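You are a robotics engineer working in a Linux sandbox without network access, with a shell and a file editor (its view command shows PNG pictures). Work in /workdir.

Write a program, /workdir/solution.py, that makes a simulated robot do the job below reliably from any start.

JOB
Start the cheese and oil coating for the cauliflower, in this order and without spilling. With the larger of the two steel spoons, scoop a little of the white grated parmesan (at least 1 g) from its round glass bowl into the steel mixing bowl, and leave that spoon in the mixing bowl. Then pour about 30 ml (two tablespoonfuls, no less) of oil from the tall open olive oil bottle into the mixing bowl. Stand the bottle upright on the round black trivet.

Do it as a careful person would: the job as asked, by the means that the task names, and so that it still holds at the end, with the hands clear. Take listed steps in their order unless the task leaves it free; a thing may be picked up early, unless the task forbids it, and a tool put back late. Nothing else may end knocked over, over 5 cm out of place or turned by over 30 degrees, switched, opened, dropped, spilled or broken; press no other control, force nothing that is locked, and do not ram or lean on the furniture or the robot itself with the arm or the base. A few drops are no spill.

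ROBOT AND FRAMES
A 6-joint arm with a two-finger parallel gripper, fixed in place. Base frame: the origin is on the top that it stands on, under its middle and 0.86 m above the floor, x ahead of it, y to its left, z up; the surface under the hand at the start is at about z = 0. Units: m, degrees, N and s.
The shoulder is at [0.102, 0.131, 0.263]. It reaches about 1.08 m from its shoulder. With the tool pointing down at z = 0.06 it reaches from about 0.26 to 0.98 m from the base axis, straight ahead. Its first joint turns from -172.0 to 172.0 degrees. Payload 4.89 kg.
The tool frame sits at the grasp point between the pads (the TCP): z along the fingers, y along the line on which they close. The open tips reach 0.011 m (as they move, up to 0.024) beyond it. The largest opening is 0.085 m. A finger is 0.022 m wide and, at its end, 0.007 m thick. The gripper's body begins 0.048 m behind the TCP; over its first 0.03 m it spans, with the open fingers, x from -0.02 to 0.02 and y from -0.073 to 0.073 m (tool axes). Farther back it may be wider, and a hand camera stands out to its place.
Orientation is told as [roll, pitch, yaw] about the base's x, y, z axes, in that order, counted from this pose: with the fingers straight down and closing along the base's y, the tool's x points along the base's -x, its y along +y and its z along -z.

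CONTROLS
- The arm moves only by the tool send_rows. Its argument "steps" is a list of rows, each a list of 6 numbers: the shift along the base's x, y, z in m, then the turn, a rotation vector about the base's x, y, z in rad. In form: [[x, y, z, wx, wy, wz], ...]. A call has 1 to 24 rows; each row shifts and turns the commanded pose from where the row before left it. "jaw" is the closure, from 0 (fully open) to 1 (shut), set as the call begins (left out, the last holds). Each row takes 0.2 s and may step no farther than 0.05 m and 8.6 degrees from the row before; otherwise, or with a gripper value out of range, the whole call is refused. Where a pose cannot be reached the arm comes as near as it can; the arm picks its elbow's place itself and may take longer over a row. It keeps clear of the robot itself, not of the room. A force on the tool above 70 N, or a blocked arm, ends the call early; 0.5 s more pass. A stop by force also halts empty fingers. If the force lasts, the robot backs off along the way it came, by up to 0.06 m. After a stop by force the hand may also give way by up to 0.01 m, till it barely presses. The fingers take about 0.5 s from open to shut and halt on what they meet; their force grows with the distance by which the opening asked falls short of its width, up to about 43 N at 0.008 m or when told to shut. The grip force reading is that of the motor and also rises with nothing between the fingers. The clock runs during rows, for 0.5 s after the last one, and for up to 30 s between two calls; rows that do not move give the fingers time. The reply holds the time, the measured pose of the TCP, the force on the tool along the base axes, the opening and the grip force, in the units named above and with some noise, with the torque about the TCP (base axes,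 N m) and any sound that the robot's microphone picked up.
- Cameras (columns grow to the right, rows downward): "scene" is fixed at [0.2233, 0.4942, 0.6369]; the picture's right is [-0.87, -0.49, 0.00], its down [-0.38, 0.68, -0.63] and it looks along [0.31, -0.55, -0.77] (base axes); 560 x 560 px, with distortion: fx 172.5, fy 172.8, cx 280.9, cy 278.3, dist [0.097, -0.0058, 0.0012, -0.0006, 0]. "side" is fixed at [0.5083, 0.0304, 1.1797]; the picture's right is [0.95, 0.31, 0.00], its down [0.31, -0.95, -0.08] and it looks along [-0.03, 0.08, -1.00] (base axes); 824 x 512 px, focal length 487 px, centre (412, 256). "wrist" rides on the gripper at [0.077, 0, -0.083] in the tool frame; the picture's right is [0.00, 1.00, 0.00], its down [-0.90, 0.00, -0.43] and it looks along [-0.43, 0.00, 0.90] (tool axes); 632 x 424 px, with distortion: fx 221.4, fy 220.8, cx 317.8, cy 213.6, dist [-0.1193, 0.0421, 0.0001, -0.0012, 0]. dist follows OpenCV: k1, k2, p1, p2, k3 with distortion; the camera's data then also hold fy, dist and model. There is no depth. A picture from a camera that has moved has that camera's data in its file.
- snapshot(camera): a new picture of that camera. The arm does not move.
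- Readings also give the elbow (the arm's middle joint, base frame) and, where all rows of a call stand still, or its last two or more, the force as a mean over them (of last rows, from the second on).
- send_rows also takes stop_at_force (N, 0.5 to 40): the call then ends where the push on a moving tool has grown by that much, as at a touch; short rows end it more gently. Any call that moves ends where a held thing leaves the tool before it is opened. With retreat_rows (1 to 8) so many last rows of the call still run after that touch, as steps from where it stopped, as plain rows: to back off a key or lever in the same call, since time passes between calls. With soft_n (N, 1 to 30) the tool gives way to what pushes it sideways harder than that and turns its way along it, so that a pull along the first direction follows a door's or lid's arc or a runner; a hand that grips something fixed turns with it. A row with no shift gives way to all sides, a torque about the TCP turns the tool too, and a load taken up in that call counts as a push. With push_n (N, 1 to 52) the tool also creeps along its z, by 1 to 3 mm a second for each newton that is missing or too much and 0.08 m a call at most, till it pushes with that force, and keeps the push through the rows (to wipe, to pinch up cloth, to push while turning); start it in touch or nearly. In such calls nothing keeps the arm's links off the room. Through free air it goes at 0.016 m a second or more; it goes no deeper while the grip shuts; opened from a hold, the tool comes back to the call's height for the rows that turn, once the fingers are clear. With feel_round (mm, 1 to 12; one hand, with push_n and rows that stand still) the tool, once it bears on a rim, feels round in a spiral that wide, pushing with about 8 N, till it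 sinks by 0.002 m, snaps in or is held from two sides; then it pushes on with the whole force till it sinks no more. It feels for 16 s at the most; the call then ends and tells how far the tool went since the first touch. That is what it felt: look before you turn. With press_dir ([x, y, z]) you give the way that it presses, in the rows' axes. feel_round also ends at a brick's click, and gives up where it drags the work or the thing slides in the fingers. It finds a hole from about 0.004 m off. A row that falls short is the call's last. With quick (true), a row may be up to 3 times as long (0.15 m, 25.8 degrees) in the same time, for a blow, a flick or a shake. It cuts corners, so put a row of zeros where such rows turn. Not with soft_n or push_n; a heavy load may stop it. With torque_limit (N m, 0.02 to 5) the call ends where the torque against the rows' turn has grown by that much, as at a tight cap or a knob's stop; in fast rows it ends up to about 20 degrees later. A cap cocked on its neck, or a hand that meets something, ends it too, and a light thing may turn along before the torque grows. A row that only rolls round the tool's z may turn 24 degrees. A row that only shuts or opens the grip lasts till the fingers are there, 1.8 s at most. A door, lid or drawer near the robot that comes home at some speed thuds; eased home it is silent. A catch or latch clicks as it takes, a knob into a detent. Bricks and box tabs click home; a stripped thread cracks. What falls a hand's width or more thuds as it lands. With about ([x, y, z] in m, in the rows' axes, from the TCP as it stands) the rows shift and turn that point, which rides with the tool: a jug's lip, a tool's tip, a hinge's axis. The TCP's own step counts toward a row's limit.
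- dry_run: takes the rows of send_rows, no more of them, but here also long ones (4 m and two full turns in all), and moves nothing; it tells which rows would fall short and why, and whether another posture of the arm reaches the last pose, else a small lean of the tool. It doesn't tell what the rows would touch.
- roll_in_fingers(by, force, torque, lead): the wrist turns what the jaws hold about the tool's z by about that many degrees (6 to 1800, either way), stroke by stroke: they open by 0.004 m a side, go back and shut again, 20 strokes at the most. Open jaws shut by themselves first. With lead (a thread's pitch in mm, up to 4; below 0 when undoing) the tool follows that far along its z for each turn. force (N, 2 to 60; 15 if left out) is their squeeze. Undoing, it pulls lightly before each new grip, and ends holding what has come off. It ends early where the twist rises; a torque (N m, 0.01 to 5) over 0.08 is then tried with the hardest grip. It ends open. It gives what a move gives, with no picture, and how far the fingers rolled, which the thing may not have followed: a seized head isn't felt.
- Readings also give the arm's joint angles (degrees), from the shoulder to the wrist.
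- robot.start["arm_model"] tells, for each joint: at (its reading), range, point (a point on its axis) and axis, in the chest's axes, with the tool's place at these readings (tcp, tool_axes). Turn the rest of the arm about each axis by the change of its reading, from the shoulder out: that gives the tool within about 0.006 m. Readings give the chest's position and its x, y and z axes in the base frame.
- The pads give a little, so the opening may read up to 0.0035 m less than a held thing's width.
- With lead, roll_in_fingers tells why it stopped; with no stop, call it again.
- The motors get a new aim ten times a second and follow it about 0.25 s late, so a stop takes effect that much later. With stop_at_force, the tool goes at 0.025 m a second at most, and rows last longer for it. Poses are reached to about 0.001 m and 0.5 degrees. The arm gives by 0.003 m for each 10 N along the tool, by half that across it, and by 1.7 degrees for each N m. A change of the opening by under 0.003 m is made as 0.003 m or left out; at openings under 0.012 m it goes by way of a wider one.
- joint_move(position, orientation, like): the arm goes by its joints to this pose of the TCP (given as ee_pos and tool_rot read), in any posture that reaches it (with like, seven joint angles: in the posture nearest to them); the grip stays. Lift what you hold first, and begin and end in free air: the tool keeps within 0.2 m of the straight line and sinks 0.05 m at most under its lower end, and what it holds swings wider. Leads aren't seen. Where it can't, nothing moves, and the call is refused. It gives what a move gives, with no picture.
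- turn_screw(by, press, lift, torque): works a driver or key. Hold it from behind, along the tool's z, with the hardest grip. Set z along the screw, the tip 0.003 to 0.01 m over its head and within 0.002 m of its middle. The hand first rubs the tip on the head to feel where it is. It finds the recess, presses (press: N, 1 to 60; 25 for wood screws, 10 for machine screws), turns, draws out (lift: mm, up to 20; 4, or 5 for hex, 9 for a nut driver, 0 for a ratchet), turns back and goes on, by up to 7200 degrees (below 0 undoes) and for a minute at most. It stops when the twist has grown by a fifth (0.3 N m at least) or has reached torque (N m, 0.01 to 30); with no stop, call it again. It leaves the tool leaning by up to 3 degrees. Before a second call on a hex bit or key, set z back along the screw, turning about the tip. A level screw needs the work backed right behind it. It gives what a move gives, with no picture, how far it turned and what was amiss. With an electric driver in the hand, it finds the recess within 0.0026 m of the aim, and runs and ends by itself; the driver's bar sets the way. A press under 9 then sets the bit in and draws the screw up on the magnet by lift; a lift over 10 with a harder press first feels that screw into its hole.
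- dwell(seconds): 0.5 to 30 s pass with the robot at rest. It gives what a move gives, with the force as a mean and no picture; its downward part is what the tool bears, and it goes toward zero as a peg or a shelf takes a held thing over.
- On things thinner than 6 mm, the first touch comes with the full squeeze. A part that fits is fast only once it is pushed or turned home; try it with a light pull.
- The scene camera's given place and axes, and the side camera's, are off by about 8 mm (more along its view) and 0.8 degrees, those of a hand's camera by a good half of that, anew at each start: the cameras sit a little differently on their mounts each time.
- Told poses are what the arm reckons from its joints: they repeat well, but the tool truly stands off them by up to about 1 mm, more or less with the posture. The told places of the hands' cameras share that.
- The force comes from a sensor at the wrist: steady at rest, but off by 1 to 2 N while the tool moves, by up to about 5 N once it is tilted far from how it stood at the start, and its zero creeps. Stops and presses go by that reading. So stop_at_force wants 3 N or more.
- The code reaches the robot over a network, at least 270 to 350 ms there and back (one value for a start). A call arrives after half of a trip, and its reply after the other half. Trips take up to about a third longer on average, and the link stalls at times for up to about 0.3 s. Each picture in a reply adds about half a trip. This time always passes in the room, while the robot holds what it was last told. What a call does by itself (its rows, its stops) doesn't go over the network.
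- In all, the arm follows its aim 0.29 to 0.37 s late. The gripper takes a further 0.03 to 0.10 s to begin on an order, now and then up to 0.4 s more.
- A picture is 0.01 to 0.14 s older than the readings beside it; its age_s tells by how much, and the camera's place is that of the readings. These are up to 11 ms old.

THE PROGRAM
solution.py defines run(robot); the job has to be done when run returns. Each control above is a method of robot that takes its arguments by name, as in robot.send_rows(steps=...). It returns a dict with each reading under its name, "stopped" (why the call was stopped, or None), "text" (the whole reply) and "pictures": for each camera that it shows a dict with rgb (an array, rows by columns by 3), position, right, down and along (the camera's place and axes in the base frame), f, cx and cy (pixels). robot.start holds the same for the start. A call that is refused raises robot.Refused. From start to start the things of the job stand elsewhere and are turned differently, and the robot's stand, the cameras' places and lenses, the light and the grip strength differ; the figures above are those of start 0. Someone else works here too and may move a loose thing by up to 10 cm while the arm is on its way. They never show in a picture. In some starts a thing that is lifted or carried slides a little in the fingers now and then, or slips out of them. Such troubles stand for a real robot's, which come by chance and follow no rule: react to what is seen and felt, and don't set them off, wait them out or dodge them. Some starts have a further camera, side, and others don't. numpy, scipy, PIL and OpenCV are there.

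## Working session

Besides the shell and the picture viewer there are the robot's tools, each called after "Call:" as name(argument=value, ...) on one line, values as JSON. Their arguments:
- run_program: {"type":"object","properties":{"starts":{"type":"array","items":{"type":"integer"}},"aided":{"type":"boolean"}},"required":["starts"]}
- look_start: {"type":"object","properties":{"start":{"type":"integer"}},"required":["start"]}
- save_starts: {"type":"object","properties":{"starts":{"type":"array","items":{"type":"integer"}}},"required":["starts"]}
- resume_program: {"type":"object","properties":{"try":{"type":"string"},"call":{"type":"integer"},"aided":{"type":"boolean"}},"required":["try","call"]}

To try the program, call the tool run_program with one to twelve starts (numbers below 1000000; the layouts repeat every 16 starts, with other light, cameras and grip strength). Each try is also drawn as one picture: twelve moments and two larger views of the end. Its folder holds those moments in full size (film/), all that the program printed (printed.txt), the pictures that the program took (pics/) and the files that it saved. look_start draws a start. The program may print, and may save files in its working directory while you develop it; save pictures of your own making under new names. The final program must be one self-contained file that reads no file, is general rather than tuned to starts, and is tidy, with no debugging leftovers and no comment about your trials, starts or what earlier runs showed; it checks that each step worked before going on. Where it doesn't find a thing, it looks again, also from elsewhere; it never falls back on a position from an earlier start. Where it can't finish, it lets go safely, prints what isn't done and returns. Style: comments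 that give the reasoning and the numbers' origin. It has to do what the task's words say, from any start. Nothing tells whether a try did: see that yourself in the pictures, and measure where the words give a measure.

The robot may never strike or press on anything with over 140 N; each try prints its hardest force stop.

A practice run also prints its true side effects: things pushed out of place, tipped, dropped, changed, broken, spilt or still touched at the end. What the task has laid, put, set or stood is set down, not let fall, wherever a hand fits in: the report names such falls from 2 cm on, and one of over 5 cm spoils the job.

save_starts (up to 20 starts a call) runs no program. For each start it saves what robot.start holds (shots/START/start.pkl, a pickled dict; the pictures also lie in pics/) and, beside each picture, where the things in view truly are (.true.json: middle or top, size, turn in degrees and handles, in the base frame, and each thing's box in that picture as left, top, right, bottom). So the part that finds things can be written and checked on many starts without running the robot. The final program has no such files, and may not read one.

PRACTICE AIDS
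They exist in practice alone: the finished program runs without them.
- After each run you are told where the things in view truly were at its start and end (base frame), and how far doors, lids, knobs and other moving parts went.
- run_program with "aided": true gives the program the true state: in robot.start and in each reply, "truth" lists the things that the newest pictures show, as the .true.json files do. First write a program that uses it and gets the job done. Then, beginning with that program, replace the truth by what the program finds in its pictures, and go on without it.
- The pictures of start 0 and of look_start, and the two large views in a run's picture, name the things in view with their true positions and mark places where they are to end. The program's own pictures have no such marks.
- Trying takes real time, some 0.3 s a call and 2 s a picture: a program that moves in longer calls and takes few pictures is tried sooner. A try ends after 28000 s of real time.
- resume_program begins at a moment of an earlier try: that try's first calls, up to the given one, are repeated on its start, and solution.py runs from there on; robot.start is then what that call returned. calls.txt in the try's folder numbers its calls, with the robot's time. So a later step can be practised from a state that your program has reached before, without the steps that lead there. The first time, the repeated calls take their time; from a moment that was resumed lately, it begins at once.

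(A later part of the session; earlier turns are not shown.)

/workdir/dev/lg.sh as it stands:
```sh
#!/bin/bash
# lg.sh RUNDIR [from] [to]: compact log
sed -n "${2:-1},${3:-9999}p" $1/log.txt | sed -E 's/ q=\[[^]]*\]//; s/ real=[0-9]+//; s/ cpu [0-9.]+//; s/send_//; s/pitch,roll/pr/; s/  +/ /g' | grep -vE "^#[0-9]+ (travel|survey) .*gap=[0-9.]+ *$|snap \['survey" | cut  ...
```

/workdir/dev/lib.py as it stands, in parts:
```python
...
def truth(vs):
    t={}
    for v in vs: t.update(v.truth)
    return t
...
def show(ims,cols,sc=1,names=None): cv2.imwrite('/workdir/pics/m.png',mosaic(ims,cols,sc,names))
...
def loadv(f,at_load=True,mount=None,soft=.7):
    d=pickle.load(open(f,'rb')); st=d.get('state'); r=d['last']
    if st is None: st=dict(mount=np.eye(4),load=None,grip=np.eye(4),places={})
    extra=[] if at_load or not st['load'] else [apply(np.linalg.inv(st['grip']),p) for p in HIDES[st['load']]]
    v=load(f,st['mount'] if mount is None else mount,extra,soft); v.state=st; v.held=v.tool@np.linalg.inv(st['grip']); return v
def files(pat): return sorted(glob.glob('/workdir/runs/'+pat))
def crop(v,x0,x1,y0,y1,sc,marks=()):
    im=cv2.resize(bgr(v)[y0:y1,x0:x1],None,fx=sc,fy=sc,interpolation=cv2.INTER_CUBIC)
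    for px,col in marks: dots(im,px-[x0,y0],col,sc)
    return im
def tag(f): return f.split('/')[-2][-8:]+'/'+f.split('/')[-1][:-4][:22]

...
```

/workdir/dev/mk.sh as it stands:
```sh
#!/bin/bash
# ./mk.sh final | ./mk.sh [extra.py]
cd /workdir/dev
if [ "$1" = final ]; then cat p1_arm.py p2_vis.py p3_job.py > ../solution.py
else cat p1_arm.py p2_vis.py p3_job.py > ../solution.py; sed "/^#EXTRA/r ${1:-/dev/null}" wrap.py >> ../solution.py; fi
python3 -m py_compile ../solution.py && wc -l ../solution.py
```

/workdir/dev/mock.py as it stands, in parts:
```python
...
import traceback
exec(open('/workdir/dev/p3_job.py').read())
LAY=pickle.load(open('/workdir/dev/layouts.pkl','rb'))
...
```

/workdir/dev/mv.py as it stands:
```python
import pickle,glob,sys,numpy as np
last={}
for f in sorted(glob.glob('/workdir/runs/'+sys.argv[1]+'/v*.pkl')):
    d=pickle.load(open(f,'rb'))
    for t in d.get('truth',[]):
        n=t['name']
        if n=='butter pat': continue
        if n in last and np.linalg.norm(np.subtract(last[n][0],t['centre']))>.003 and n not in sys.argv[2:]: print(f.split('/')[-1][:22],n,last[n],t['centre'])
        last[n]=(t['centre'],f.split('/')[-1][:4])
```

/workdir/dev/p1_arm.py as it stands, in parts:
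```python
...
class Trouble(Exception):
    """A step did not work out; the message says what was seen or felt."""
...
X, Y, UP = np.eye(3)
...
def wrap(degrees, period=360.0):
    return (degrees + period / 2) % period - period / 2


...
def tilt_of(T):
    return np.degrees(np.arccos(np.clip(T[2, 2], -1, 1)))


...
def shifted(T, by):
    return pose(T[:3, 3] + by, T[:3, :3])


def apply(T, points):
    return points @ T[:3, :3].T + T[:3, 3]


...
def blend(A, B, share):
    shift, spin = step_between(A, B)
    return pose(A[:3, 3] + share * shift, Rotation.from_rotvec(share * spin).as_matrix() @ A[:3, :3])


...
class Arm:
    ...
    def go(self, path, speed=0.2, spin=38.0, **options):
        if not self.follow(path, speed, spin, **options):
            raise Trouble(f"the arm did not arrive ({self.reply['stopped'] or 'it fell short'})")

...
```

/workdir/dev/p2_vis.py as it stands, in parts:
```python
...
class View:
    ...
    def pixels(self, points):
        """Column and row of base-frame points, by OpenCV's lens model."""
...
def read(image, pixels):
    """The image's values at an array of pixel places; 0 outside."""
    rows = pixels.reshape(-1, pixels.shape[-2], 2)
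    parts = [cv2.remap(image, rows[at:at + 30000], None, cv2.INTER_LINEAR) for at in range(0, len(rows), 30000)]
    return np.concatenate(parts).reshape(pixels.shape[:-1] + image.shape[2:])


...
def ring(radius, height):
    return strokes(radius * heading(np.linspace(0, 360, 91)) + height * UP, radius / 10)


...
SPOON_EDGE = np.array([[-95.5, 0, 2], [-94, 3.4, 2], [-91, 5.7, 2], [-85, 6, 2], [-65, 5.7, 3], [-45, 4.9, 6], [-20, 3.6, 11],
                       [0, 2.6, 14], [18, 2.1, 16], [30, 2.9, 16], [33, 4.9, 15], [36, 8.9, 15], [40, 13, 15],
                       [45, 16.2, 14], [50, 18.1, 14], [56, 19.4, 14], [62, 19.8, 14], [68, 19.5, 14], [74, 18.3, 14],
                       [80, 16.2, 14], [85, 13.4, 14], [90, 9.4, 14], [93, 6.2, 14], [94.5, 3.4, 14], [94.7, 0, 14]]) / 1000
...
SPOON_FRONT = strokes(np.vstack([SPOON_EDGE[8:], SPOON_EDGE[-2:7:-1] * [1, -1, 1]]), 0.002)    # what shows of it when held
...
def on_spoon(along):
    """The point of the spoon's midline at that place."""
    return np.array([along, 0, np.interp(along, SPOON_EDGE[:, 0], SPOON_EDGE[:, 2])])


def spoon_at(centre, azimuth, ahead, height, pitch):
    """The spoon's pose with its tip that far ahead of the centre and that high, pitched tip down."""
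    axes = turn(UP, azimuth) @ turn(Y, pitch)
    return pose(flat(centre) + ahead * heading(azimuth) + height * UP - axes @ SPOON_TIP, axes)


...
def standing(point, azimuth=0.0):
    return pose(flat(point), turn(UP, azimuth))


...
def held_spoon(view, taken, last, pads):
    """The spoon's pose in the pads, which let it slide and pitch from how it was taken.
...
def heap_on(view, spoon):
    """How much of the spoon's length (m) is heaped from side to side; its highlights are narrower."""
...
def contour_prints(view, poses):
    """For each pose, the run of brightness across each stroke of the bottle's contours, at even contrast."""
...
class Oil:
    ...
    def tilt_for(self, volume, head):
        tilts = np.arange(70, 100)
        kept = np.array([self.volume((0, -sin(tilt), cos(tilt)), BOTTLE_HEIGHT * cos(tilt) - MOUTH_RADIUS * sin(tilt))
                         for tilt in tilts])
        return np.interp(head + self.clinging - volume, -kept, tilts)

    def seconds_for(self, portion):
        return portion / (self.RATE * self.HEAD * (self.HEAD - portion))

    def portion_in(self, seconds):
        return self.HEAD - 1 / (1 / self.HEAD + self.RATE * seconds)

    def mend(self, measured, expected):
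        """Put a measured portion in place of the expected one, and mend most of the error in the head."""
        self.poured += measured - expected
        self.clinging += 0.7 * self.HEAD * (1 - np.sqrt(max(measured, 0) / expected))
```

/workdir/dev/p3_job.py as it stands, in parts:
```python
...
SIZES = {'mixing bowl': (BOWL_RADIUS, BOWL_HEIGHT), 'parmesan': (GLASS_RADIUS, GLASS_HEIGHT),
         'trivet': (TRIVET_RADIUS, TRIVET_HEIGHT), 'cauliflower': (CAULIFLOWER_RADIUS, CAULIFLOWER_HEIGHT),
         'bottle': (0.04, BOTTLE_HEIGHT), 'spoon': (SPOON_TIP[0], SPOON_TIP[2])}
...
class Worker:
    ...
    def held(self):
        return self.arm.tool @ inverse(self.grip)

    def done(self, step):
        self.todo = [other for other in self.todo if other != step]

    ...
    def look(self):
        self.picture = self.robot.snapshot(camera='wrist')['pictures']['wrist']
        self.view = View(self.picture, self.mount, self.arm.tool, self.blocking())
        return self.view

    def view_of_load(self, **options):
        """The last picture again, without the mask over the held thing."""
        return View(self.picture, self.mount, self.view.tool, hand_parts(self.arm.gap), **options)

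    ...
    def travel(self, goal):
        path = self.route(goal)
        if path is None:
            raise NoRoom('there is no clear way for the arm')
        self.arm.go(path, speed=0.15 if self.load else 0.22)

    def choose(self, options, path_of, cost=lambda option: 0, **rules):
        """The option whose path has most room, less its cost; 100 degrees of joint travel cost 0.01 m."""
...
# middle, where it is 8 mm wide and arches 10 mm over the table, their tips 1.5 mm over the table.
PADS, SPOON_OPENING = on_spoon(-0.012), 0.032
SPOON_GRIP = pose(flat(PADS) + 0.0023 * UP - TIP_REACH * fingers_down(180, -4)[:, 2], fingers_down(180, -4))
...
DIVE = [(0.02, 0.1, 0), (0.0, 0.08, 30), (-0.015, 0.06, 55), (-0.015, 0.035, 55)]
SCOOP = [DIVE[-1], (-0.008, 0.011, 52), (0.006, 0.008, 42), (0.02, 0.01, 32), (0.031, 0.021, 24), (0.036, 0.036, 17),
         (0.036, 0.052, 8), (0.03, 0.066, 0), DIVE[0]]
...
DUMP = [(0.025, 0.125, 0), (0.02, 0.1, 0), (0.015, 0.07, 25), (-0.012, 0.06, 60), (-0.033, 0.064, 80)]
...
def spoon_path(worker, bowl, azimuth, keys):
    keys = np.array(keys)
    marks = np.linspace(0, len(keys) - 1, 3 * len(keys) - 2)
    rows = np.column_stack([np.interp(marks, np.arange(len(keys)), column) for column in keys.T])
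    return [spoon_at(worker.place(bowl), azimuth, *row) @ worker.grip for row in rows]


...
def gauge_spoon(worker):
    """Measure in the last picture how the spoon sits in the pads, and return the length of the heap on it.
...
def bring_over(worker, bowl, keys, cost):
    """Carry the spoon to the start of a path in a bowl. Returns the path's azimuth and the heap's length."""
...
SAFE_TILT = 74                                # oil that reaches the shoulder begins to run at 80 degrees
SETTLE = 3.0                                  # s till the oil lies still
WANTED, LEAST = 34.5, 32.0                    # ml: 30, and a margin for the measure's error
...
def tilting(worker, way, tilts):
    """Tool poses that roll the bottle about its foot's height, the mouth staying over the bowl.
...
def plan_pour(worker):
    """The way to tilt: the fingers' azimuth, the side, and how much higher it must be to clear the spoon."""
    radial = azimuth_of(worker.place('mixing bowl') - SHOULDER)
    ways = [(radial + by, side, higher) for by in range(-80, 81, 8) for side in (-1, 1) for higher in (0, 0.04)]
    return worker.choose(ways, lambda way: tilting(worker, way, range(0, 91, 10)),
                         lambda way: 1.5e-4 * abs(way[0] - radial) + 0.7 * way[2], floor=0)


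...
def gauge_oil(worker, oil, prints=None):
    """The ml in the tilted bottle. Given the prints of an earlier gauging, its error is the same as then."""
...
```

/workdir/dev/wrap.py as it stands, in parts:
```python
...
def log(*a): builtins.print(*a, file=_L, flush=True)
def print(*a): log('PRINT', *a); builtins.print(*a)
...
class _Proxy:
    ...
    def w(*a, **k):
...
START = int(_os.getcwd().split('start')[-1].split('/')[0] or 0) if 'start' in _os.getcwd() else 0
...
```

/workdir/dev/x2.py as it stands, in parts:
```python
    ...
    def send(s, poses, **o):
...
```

View /workdir/pics/m.png

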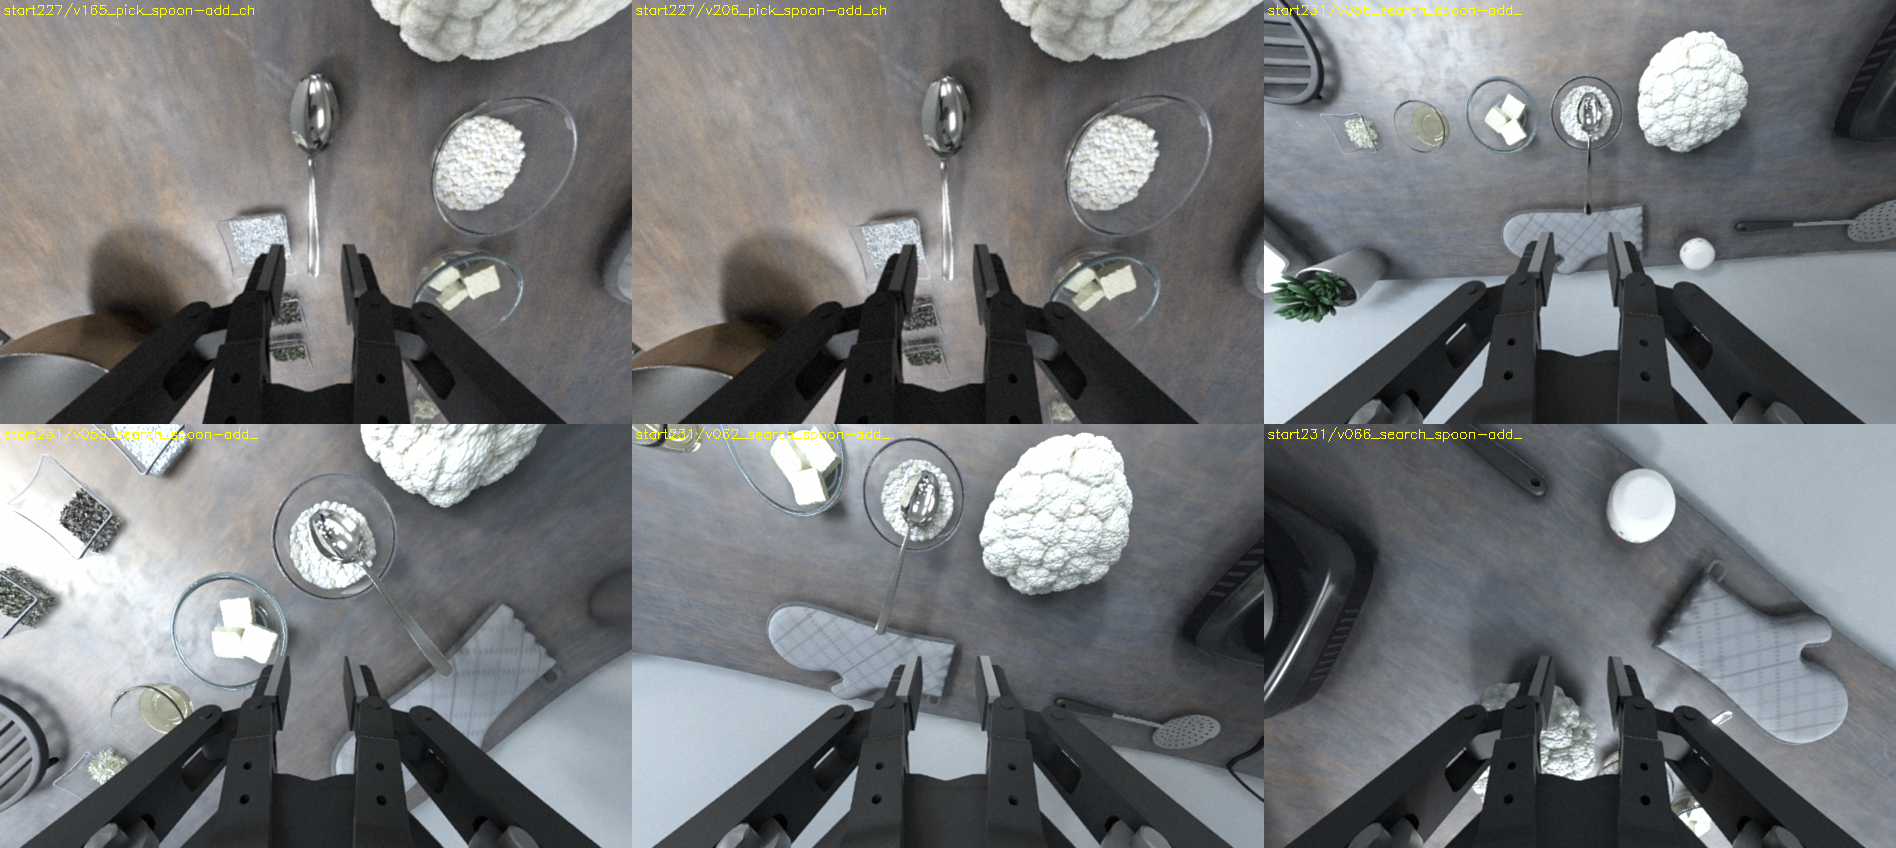

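```bash
cd /workdir/runs; ../dev/lg.sh 017_start231 | sed -n '/INJECTED/,$p' | grep -vE "grip 2|still_h|add_cheese [0-9]" | head -24; echo; ../dev/lg.sh 017_start230 | grep -E "heap|PRINT|INJ|choose|held|scoop 2" | cut -c1-110
```

```text
 >>> INJECTED DROP scoop+travel 2
PRINT Trying again: injected
#56 snap ['search_spoon', 'add_cheese']
 lying_spoons 0.50 [0.758 0.212 0. ] err=[ 55 208 -33] yaw 54/-140.0 pr 0,0/15
 lying_spoons 0.42 [0.828 0.227 0. ] err=[125 223 -33] yaw -59/-140.0 pr 0,0/15
 leaning_spoon 0.41 [0.704 0.008 0.031] err=[-1 2 -2] yaw -141/-140.0 pr 14,-1/15
#59 snap ['search_spoon', 'add_cheese']
#62 snap ['search_spoon', 'add_cheese']
 leaning_spoon 0.25 [0.711 0.011 0.04 ] err=[6 6 6] yaw -140/-140.0 pr 12,-0/15
#66 snap ['search_spoon', 'add_cheese']
#69 snap ['search_spoon', 'add_cheese']
 spoon_in_space 0.14 [ 0.764 0.218 -0.018] err=[ 64 217 -51] yaw 56/-140.0 pr 24,7/15
#74 snap ['search_spoon', 'add_cheese']
#77 snap ['search_spoon', 'add_cheese']
 spoon_in_space 0.14 [ 0.828 0.236 -0.001] err=[125 232 -34] yaw -54/-140.0 pr -1,-0/15
#80 snap ['search_spoon', 'add_cheese']
 lying_spoons 0.45 [ 0.592 -0.226 0. ] err=[-111 -230 -33] yaw -61/-140.0 pr 0,0/15
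 lying_spoons 0.34 [0.906 0.112 0. ] err=[203 108 -33] yaw 125/-140.0 pr 0,0/15
 leaning_spoon 0.45 [0.711 0.008 0.032] err=[ 4 1 -3] yaw -139/-140.0 pr 36,-0/15
#84 snap ['search_spoon', 'add_cheese']
#87 snap ['search_spoon', 'add_cheese']
 leaning_spoon 0.27 [0.704 0.004 0.034] err=[-1 -1 1] yaw -140/-140.0 pr 17,1/15
#90 snap ['search_spoon', 'add_cheese']
#93 snap ['search_spoon', 'add_cheese']

 choose 0 room 0.133
 held_spoon 0.54 [ 0.596 -0.006 0.1 ] err=[ 0 -1 0] yaw -119/-118.0 pr 1,-0/1
 heap_on 0.0
 choose 110 room 0.021
 held_spoon 0.49 [0.28 0.238 0.128] err=[1 1 0] yaw 50/51.0 pr 0,0/2
 heap_on 0.0
 choose 110 room 0.018
 held_spoon 0.43 [0.224 0.268 0.086] err=[0 1 0] yaw 111/111.0 pr 0,-0/2
 heap_on 0.0
 held_spoon 0.41 [0.219 0.27 0.086] err=[ 0 1 -1] yaw 109/110.0 pr 1,-0/2
 heap_on 0.013
 choose 110 room 0.015
 held_spoon 0.40 [0.319 0.35 0.126] err=[1 1 0] yaw 96/96.0 pr -1,-0/3
 heap_on 0.01
 choose 120 room -0.004
 held_spoon 0.34 [0.235 0.275 0.086] err=[0 0 0] yaw 119/120.0 pr -0,-0/2
 heap_on 0.012
 held_spoon 0.38 [0.23 0.277 0.085] err=[-1 1 0] yaw 120/121.0 pr -1,0/2
 heap_on 0.017
 choose (270, 0, 0, 10) room 0.040
 choose (np.float64(-49.78489500521698), 1, 0) room 0.028
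 choose 60 room 0.071
 held_spoon 0.37 [ 0.247 -0.095 0.163] err=[0 2 0] yaw 74/76.0 pr 0,-0/1
 heap_on 0.018
 choose 50 room 0.059
 >>> INJECTED DROP leave_in_bowl+travel 2
PRINT Trying again: injected
 choose 0 room 0.100
 held_spoon 0.52 [ 0.344 -0.149 0.154] err=[2 3 1] yaw 56/56.0 pr 40,-1/36
 heap_on 0.001
 choose 120 room -0.006
 held_spoon 0.46 [0.313 0.344 0.128] err=[0 2 3] yaw 90/90.0 pr 0,-0/4
 heap_on 0.0
 choose 120 room 0.005
 held_spoon 0.44 [0.232 0.276 0.086] err=[0 2 3] yaw 121/121.0 pr -1,-0/5
 heap_on 0.0
 held_spoon 0.54 [0.231 0.275 0.087] err=[0 2 4] yaw 121/120.0 pr 1,-0/4
 heap_on 0.0
 choose 120 room 0.004
 held_spoon 0.45 [0.312 0.345 0.128] err=[1 2 3] yaw 89/89.0 pr 1,-0/5
 heap_on 0.0
 choose 120 room 0.010
 held_spoon 0.38 [0.236 0.277 0.087] err=[0 2 4] yaw 120/120.0 pr -0,-0/6
 heap_on 0.0
 held_spoon 0.43 [0.23 0.275 0.085] err=[0 2 4] yaw 120/120.0 pr 0,-0/5
 heap_on 0.0
 choose 120 room 0.006
 held_spoon 0.44 [0.311 0.347 0.127] err=[0 1 4] yaw 90/90.0 pr -0,-0/6
 heap_on 0.0
 choose 120 room 0.007
 held_spoon 0.42 [0.231 0.277 0.087] err=[0 2 4] yaw 121/121.0 pr -1,-0/5
 heap_on 0.0
 held_spoon 0.42 [0.23 0.275 0.082] err=[-1 1 3] yaw 119/120.0 pr 2,-0/5
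 heap_on 0.009
 choose 120 room 0.007
 held_spoon 0.36 [0.312 0.35 0.125] err=[0 1 4] yaw 90/91.0 pr -0,0/7
 heap_on 0.009
 choose 120 room 0.004
 held_spoon 0.37 [0.23 0.277 0.086] err=[0 1 3] yaw 120/121.0 pr 0,-0/6
 heap_on 0.01
 held_spoon 0.38 [0.229 0.276 0.082] err=[-1 1 4] yaw 120/121.0 pr -0,-0/7
 heap_on 0.013
PRINT Stopped: too little cheese stays on the spoon. Not done: cheese into the bowl, spoon left in the bowl, o
```

```bash
cd /workdir/dev; cat > t34.py <<'E'
from lib import *
F=files('017_start230/v*_scoop-*.pkl')+files('017_start22[6-9]/v*_scoop-*.pkl')
ims=[];N=[]
for f in F:
    v=loadv(f,soft=1.2); T,sc=held_spoon(v,v.held,v.held,on_spoon(-.012)); h=heap_on(v,T)
    ims.append(crop(v,215,420,0,205,1.8,[(v.pixels(apply(T,SPOON_FRONT[::3,0])[None]),(0,0,255))])); N.append(tag(f)[5:13]+' %d'%(1000*h))
show(ims,5,1,N)
E
python3 t34.py
```

```text
(no output)
```

View /workdir/pics/m.png

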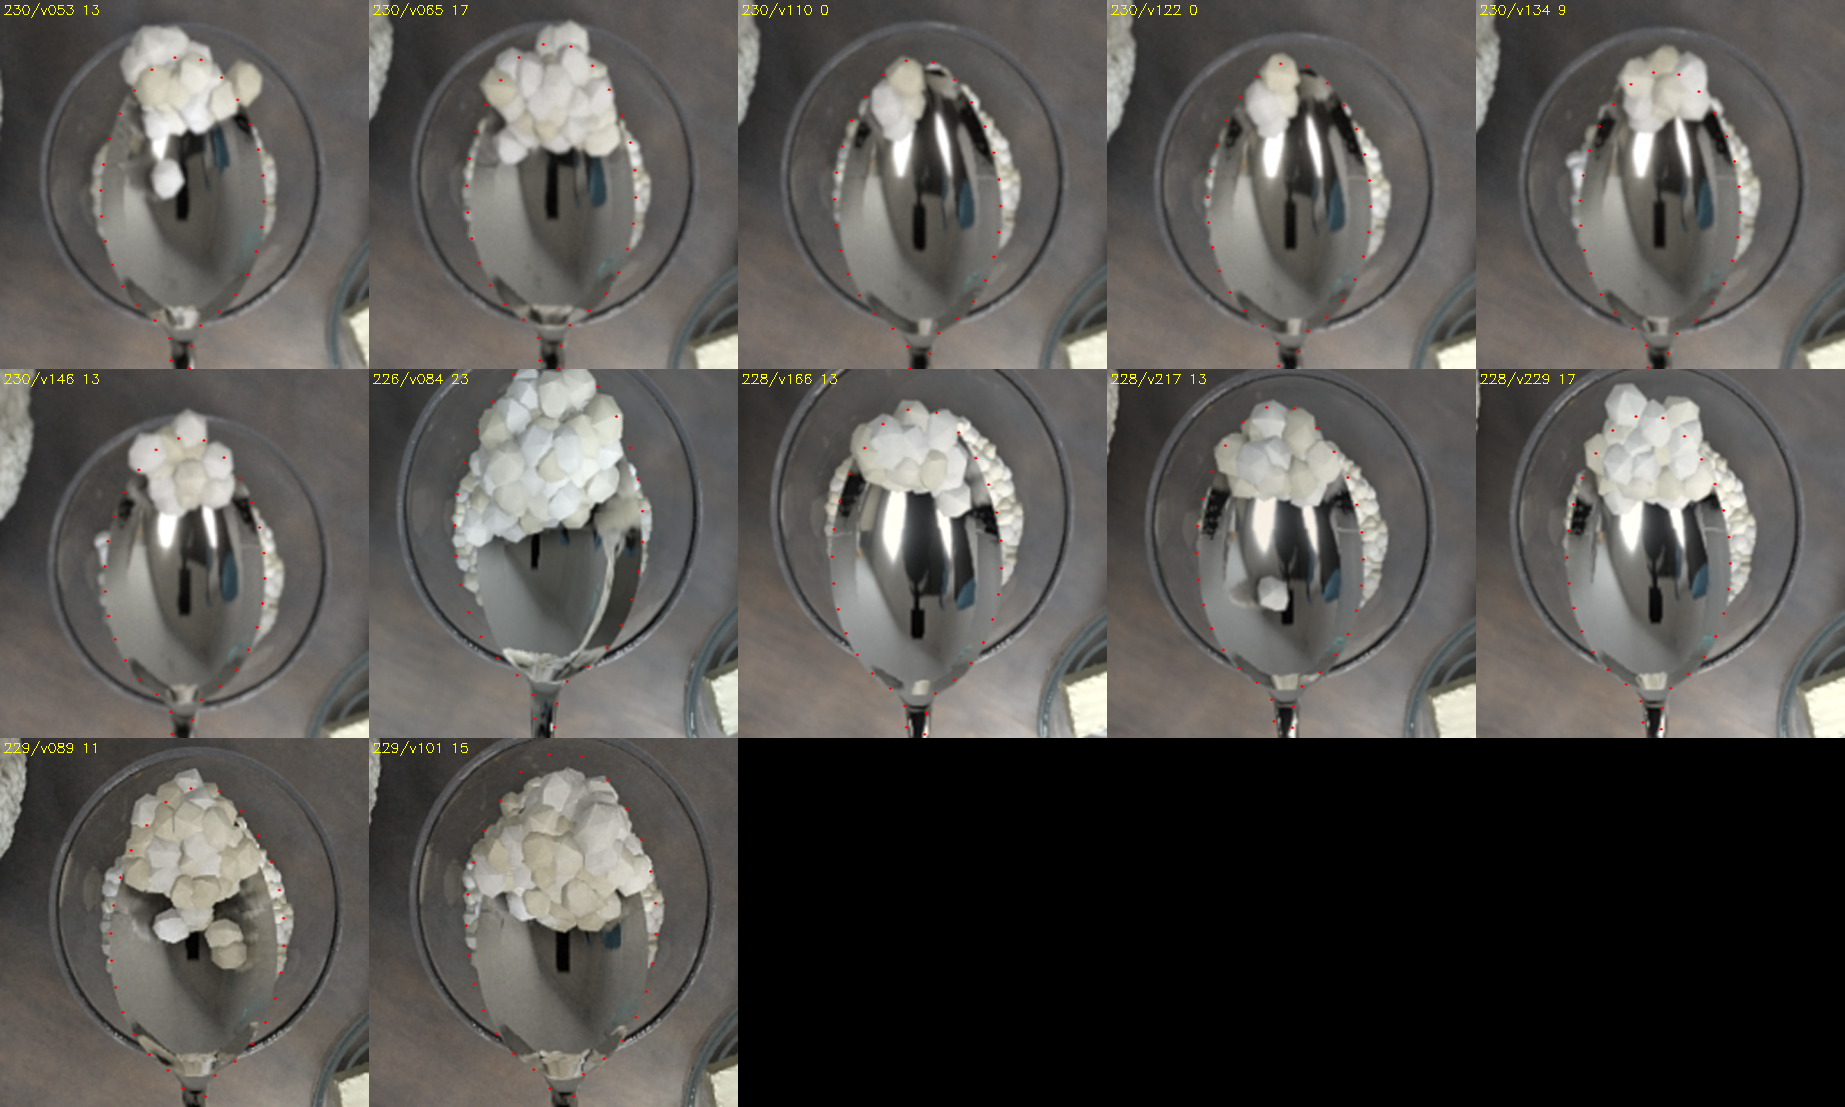

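```bash
cd /workdir/dev
cat > t35.py <<'E'
from lib import *
exec(open('p3_job.py').read())
import matplotlib; matplotlib.use('Agg'); import matplotlib.pyplot as plt
V={'A':SCOOP,
'B':[(-.015,.035,55),(-.011,.011,54),(.002,.0065,43),(.017,.007,33),(.028,.012,27),(.036,.021,23),(.041,.033,17),(.042,.047,9),(.036,.062,0)],
'C':[(-.018,.035,58),(-.013,.012,57),(-.002,.0065,44),(.012,.006,34),(.024,.009,28),(.033,.016,25),(.037,.025,21),(.038,.04,12),(.036,.056,2),(.03,.066,0)]}
fig,ax=plt.subplots(3,1,figsize=(9,13))
s=np.linspace(.03,.0947,20); under=np.column_stack([s,0*s,.014-.014*np.sqrt(np.clip(1-((s-.0625)/.0325)**2,0,1))**1.5])
for a,(n,K) in zip(ax,V.items()):
    z=np.linspace(.004,.044,20); r=.022+.029*((z-.004)/.04)**.62
    a.plot(np.r_[-r[::-1],r],np.r_[z[::-1],z],'k'); a.plot([-.039,.039],[.022,.022],'y')
    for k in K:
        S=spoon_at(np.zeros(3),0,*k); T=S@SPOON_GRIP
        for P in (apply(S,SPOON_EDGE*[1,0,1]),apply(S,under),apply(T,np.array([[-.011,0,0],[-.011,0,.024],[.011,0,.024],[.011,0,0]]))): a.plot(P[:,0],P[:,2],lw=.7)
    a.set_aspect('equal'); a.set_xlim(-.1,.06); a.set_ylim(0,.08); a.set_title(n)
plt.tight_layout(); plt.savefig('/workdir/pics/m.png',dpi=70)
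E
python3 t35.py 2>&1 | tail -1
```

```text
ModuleNotFoundError: No module named 'matplotlib'
```

```bash
cd /workdir/dev; python3 - <<'E'
s=open('t35.py').read()
s=s.replace("import matplotlib; matplotlib.use('Agg'); import matplotlib.pyplot as plt\n","")
s=s[:s.index('fig,ax')]+'''
s=np.linspace(.03,.0947,20); under=np.column_stack([s,0*s,.014-.014*np.sqrt(np.clip(1-((s-.0625)/.0325)**2,0,1))**1.5])
im=np.full((3*330,900,3),255,np.uint8)
def pl(i,P,col): cv2.polylines(im,[np.int32(np.column_stack([500+4500*P[:,0],330*i+320-4500*P[:,-1]]))],False,col,1,cv2.LINE_AA)
for i,(n,K) in enumerate(V.items()):
    z=np.linspace(.004,.044,20); r=.022+.029*((z-.004)/.04)**.62
    pl(i,np.column_stack([np.r_[-r[::-1],r],np.r_[z[::-1],z]]),(0,0,0)); pl(i,np.array([[-.039,.022],[.039,.022]]),(0,180,180))
    for j,k in enumerate(K):
        S=spoon_at(np.zeros(3),0,*k); T=S@SPOON_GRIP; col=[(255,0,0),(0,140,0),(0,0,255)][j%3]
        for P in (apply(S,SPOON_EDGE*[1,0,1]),apply(S,under),apply(T,np.array([[-.011,0,0.01],[-.011,0,.024],[.011,0,.024],[.011,0,0.01]]))):
            if P[:,2].min()<.07: pl(i,P[P[:,2]<.075],col)
f=files('017_start231/v059*')[0]; v=loadv(f); f2=files('017_start227/v165*')[0]; v2=loadv(f2)
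def rings(v): return [(v.pixels(apply(standing(v.truth['parmesan bowl']['centre']),ring(r,h)[::2,0])[None]),c) for r,h,c in ((.052,.044,(0,0,255)),(.039,.022,(255,0,0)),(.025,.003,(0,255,0)))]
right=np.vstack([crop(v2,420,590,80,245,3,rings(v2)),crop(v,250,420,30,195,3,rings(v))])
cv2.imwrite('/workdir/pics/m.png',np.hstack([im,right]))
'''
open('t35.py','w').write(s)
E
python3 t35.py
```

```text
(no output)
```

View /workdir/pics/m.png

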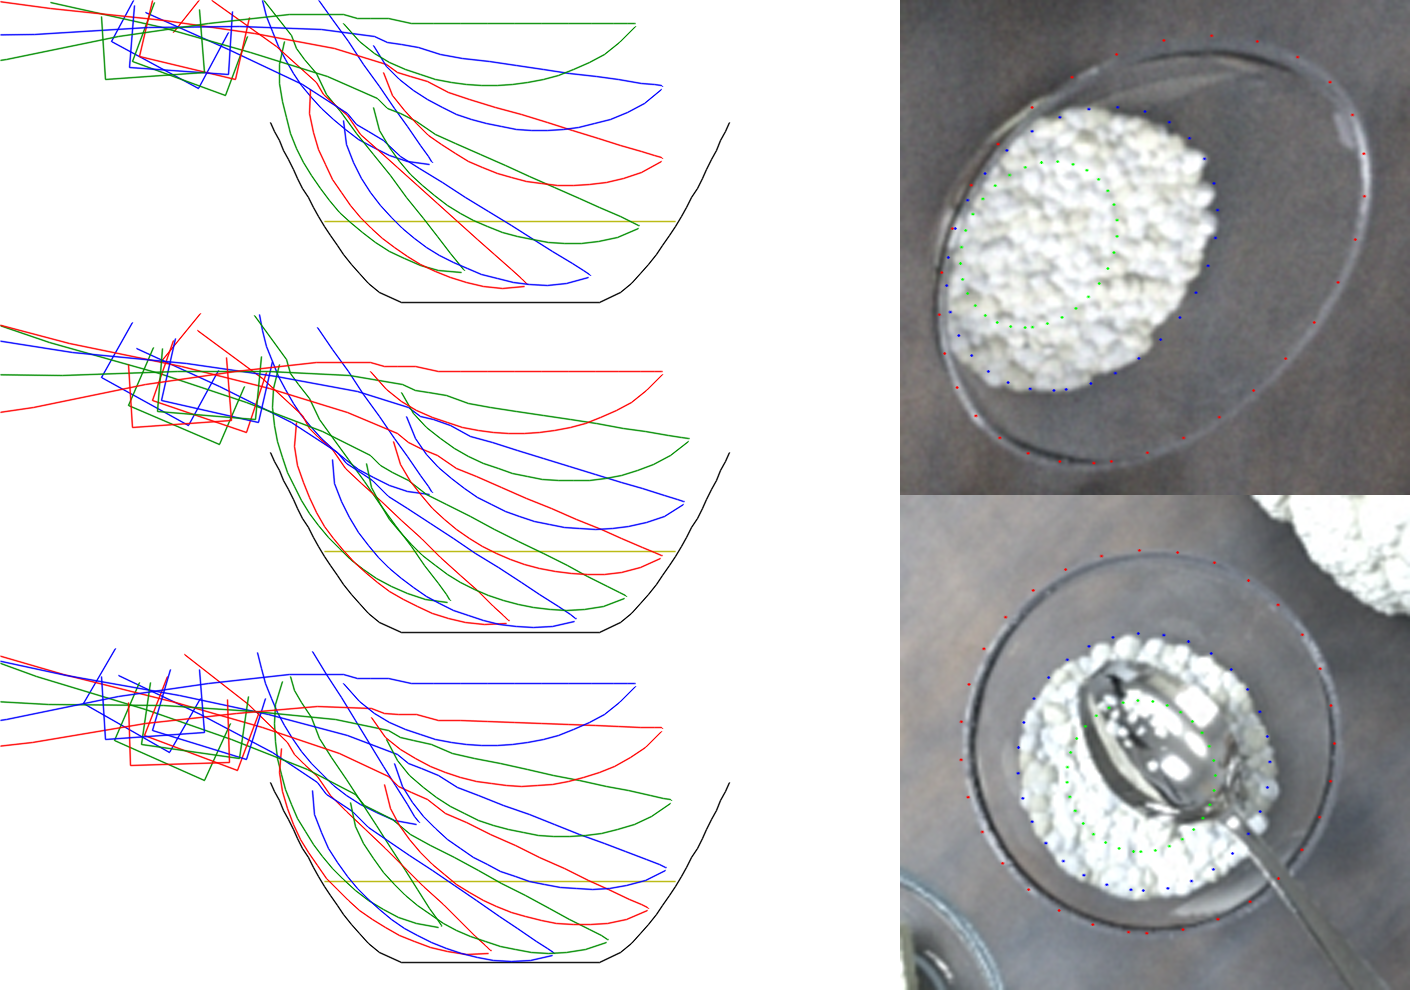

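```bash
cd /workdir/dev; sed -i 's/^PADS, SPOON_OPENING = on_spoon(-0.012), 0.032/PADS, SPOON_OPENING = on_spoon(-0.012), 0.024/; s/^SETTLE = 3.0 /SETTLE = 0.6 /' p3_job.py; cat > x3.py <<'E'
if START >= 241:
    add_cheese = lambda w: None
    _pour, _g2 = pour, gauge_oil
    def pour(w, oil):
        SIZES['real'] = SIZES['mixing bowl']; w.places['real'] = w.places['mixing bowl']; w.places['mixing bowl'] = w.places['trivet']
        w.still_there = lambda n: True
        global come_to_pour
        def come_to_pour(w):
            way = plan_pour(w); w.travel(tilting(w, way, [0])[0]); return way
        try: _pour(w, oil)
        finally:
            w.places['mixing bowl'] = w.places.pop('real'); print('measured', round(oil.poured, 1))
        raise Trouble('done')
    def series(w, way, oil, tilts, prints=None):
        for t, rest in tilts:
            w.arm.go(tilting(w, way, np.linspace(tilt_of(w.held()), t, 6)), speed=0.15, spin=20)
            if rest: w.arm.rest(rest)
            w.look(); log('    SERIES', t, rest)
    def pour_portions(worker, way, oil):
        arm = worker.arm
        series(worker, way, oil, [(0, 0), (45, 0), (62, 0), (72, 0)])
        onset = oil.tilt_for(gauge_oil(worker, oil), 0); log('onset', onset)
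        series(worker, way, oil, [(onset - 6, 0), (onset - 5, 0), (onset - 4, 0), (onset - 3, 0)])
        ready, volume = arm.aim, gauge_oil(worker, oil)
        prints = contour_prints(worker.view_of_load(), worker.held()[None])
        while oil.poured < LEAST:
            still = int(np.clip(round((oil.seconds_for(min(WANTED - oil.poured, 20)) - 0.5) / 0.2), 0, 14))
            ramp = [blend(ready, tilting(worker, way, [oil.tilt_for(volume, oil.HEAD)])[0], share) for share in (0.15, 0.4, 0.7, 0.9, 1)]
            expected = oil.portion_in(0.2 * still + 0.5); oil.poured += expected
            arm.send(ramp + ramp[-1:] * still + ramp[-2::-1] + [ready])
            before, volume = volume, gauge_oil(worker, oil, prints)
            oil.mend(before - volume, expected)
        series(worker, way, oil, [(onset - 4, 0), (onset - 5, 0), (onset - 6, 0), (72, 0), (72, 1), (72, 4), (62, 0), (62, 2), (45, 0), (45, 2), (0, 0), (0, 2), (45, 0), (62, 0), (72, 0)])
else:
    SCOOP = [[(-.015,.035,55),(-.011,.011,54),(.002,.0065,43),(.017,.007,33),(.027,.012,27),(.034,.021,23),(.040,.033,17),(.041,.047,9),(.036,.062,0),DIVE[0]],
             [(-.015,.035,55),(-.013,.012,56),(-.002,.0065,44),(.012,.006,34),(.024,.009,28),(.032,.016,25),(.036,.025,21),(.038,.04,12),(.036,.056,2),(.03,.066,0),DIVE[0]],
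             [(-.015,.035,55),(-.012,.010,55),(-.002,.0045,45),(.012,.0045,38),(.024,.007,33),(.032,.014,28),(.037,.024,22),(.041,.037,13),(.040,.056,0),(.03,.07,-8),DIVE[0]]][START % 3]
    add_oil = lambda w: None
    def scoop(w):
        for trip in range(2):
            azimuth, _ = bring_over(w, 'parmesan', DIVE + SCOOP, lambda a: 0.02 * sum(abs(wrap(a - old, 180)) < 45 for old in FUR)); FUR.append(azimuth)
            w.arm.go(spoon_path(w, 'parmesan', azimuth, DIVE), speed=0.1)
            w.arm.go(spoon_path(w, 'parmesan', azimuth, SCOOP), speed=0.04, spin=13)
            w.look(); log('    YIELD', gauge_spoon(w))
            SIZES['real'] = SIZES['mixing bowl']; w.places['real'] = w.places['mixing bowl']; w.places['mixing bowl'] = standing(w.homes['spoon'][:3, 3] + (0.06 * trip - 0.03) * Y)
            try:
                az = w.choose(range(0, 360, 10), lambda a: spoon_path(w, 'mixing bowl', a, DUMP), without=['mixing bowl'], floor=-1)
                path = spoon_path(w, 'mixing bowl', az, DUMP); w.travel(path[0]); w.look(); gauge_spoon(w)
                w.arm.go(path, speed=0.08, spin=25)
                for _ in range(3):
                    w.look()
                    if gauge_spoon(w) < 0.004: break
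                    w.arm.send([shifted(path[-1], by * UP) for by in (0.02, 0, 0.02, 0, 0.02, 0)])
                w.arm.go(path[::-1]); w.arm.go([shifted(w.arm.aim, 0.07 * Y - 0.03 * UP)]); w.look()
            finally: w.places['mixing bowl'] = w.places.pop('real')
        w.done('cheese into the bowl')
    FUR = []
    def leave_in_bowl(w): pass
E
./mk.sh x3.py
```

```text
1774 ../solution.py
```

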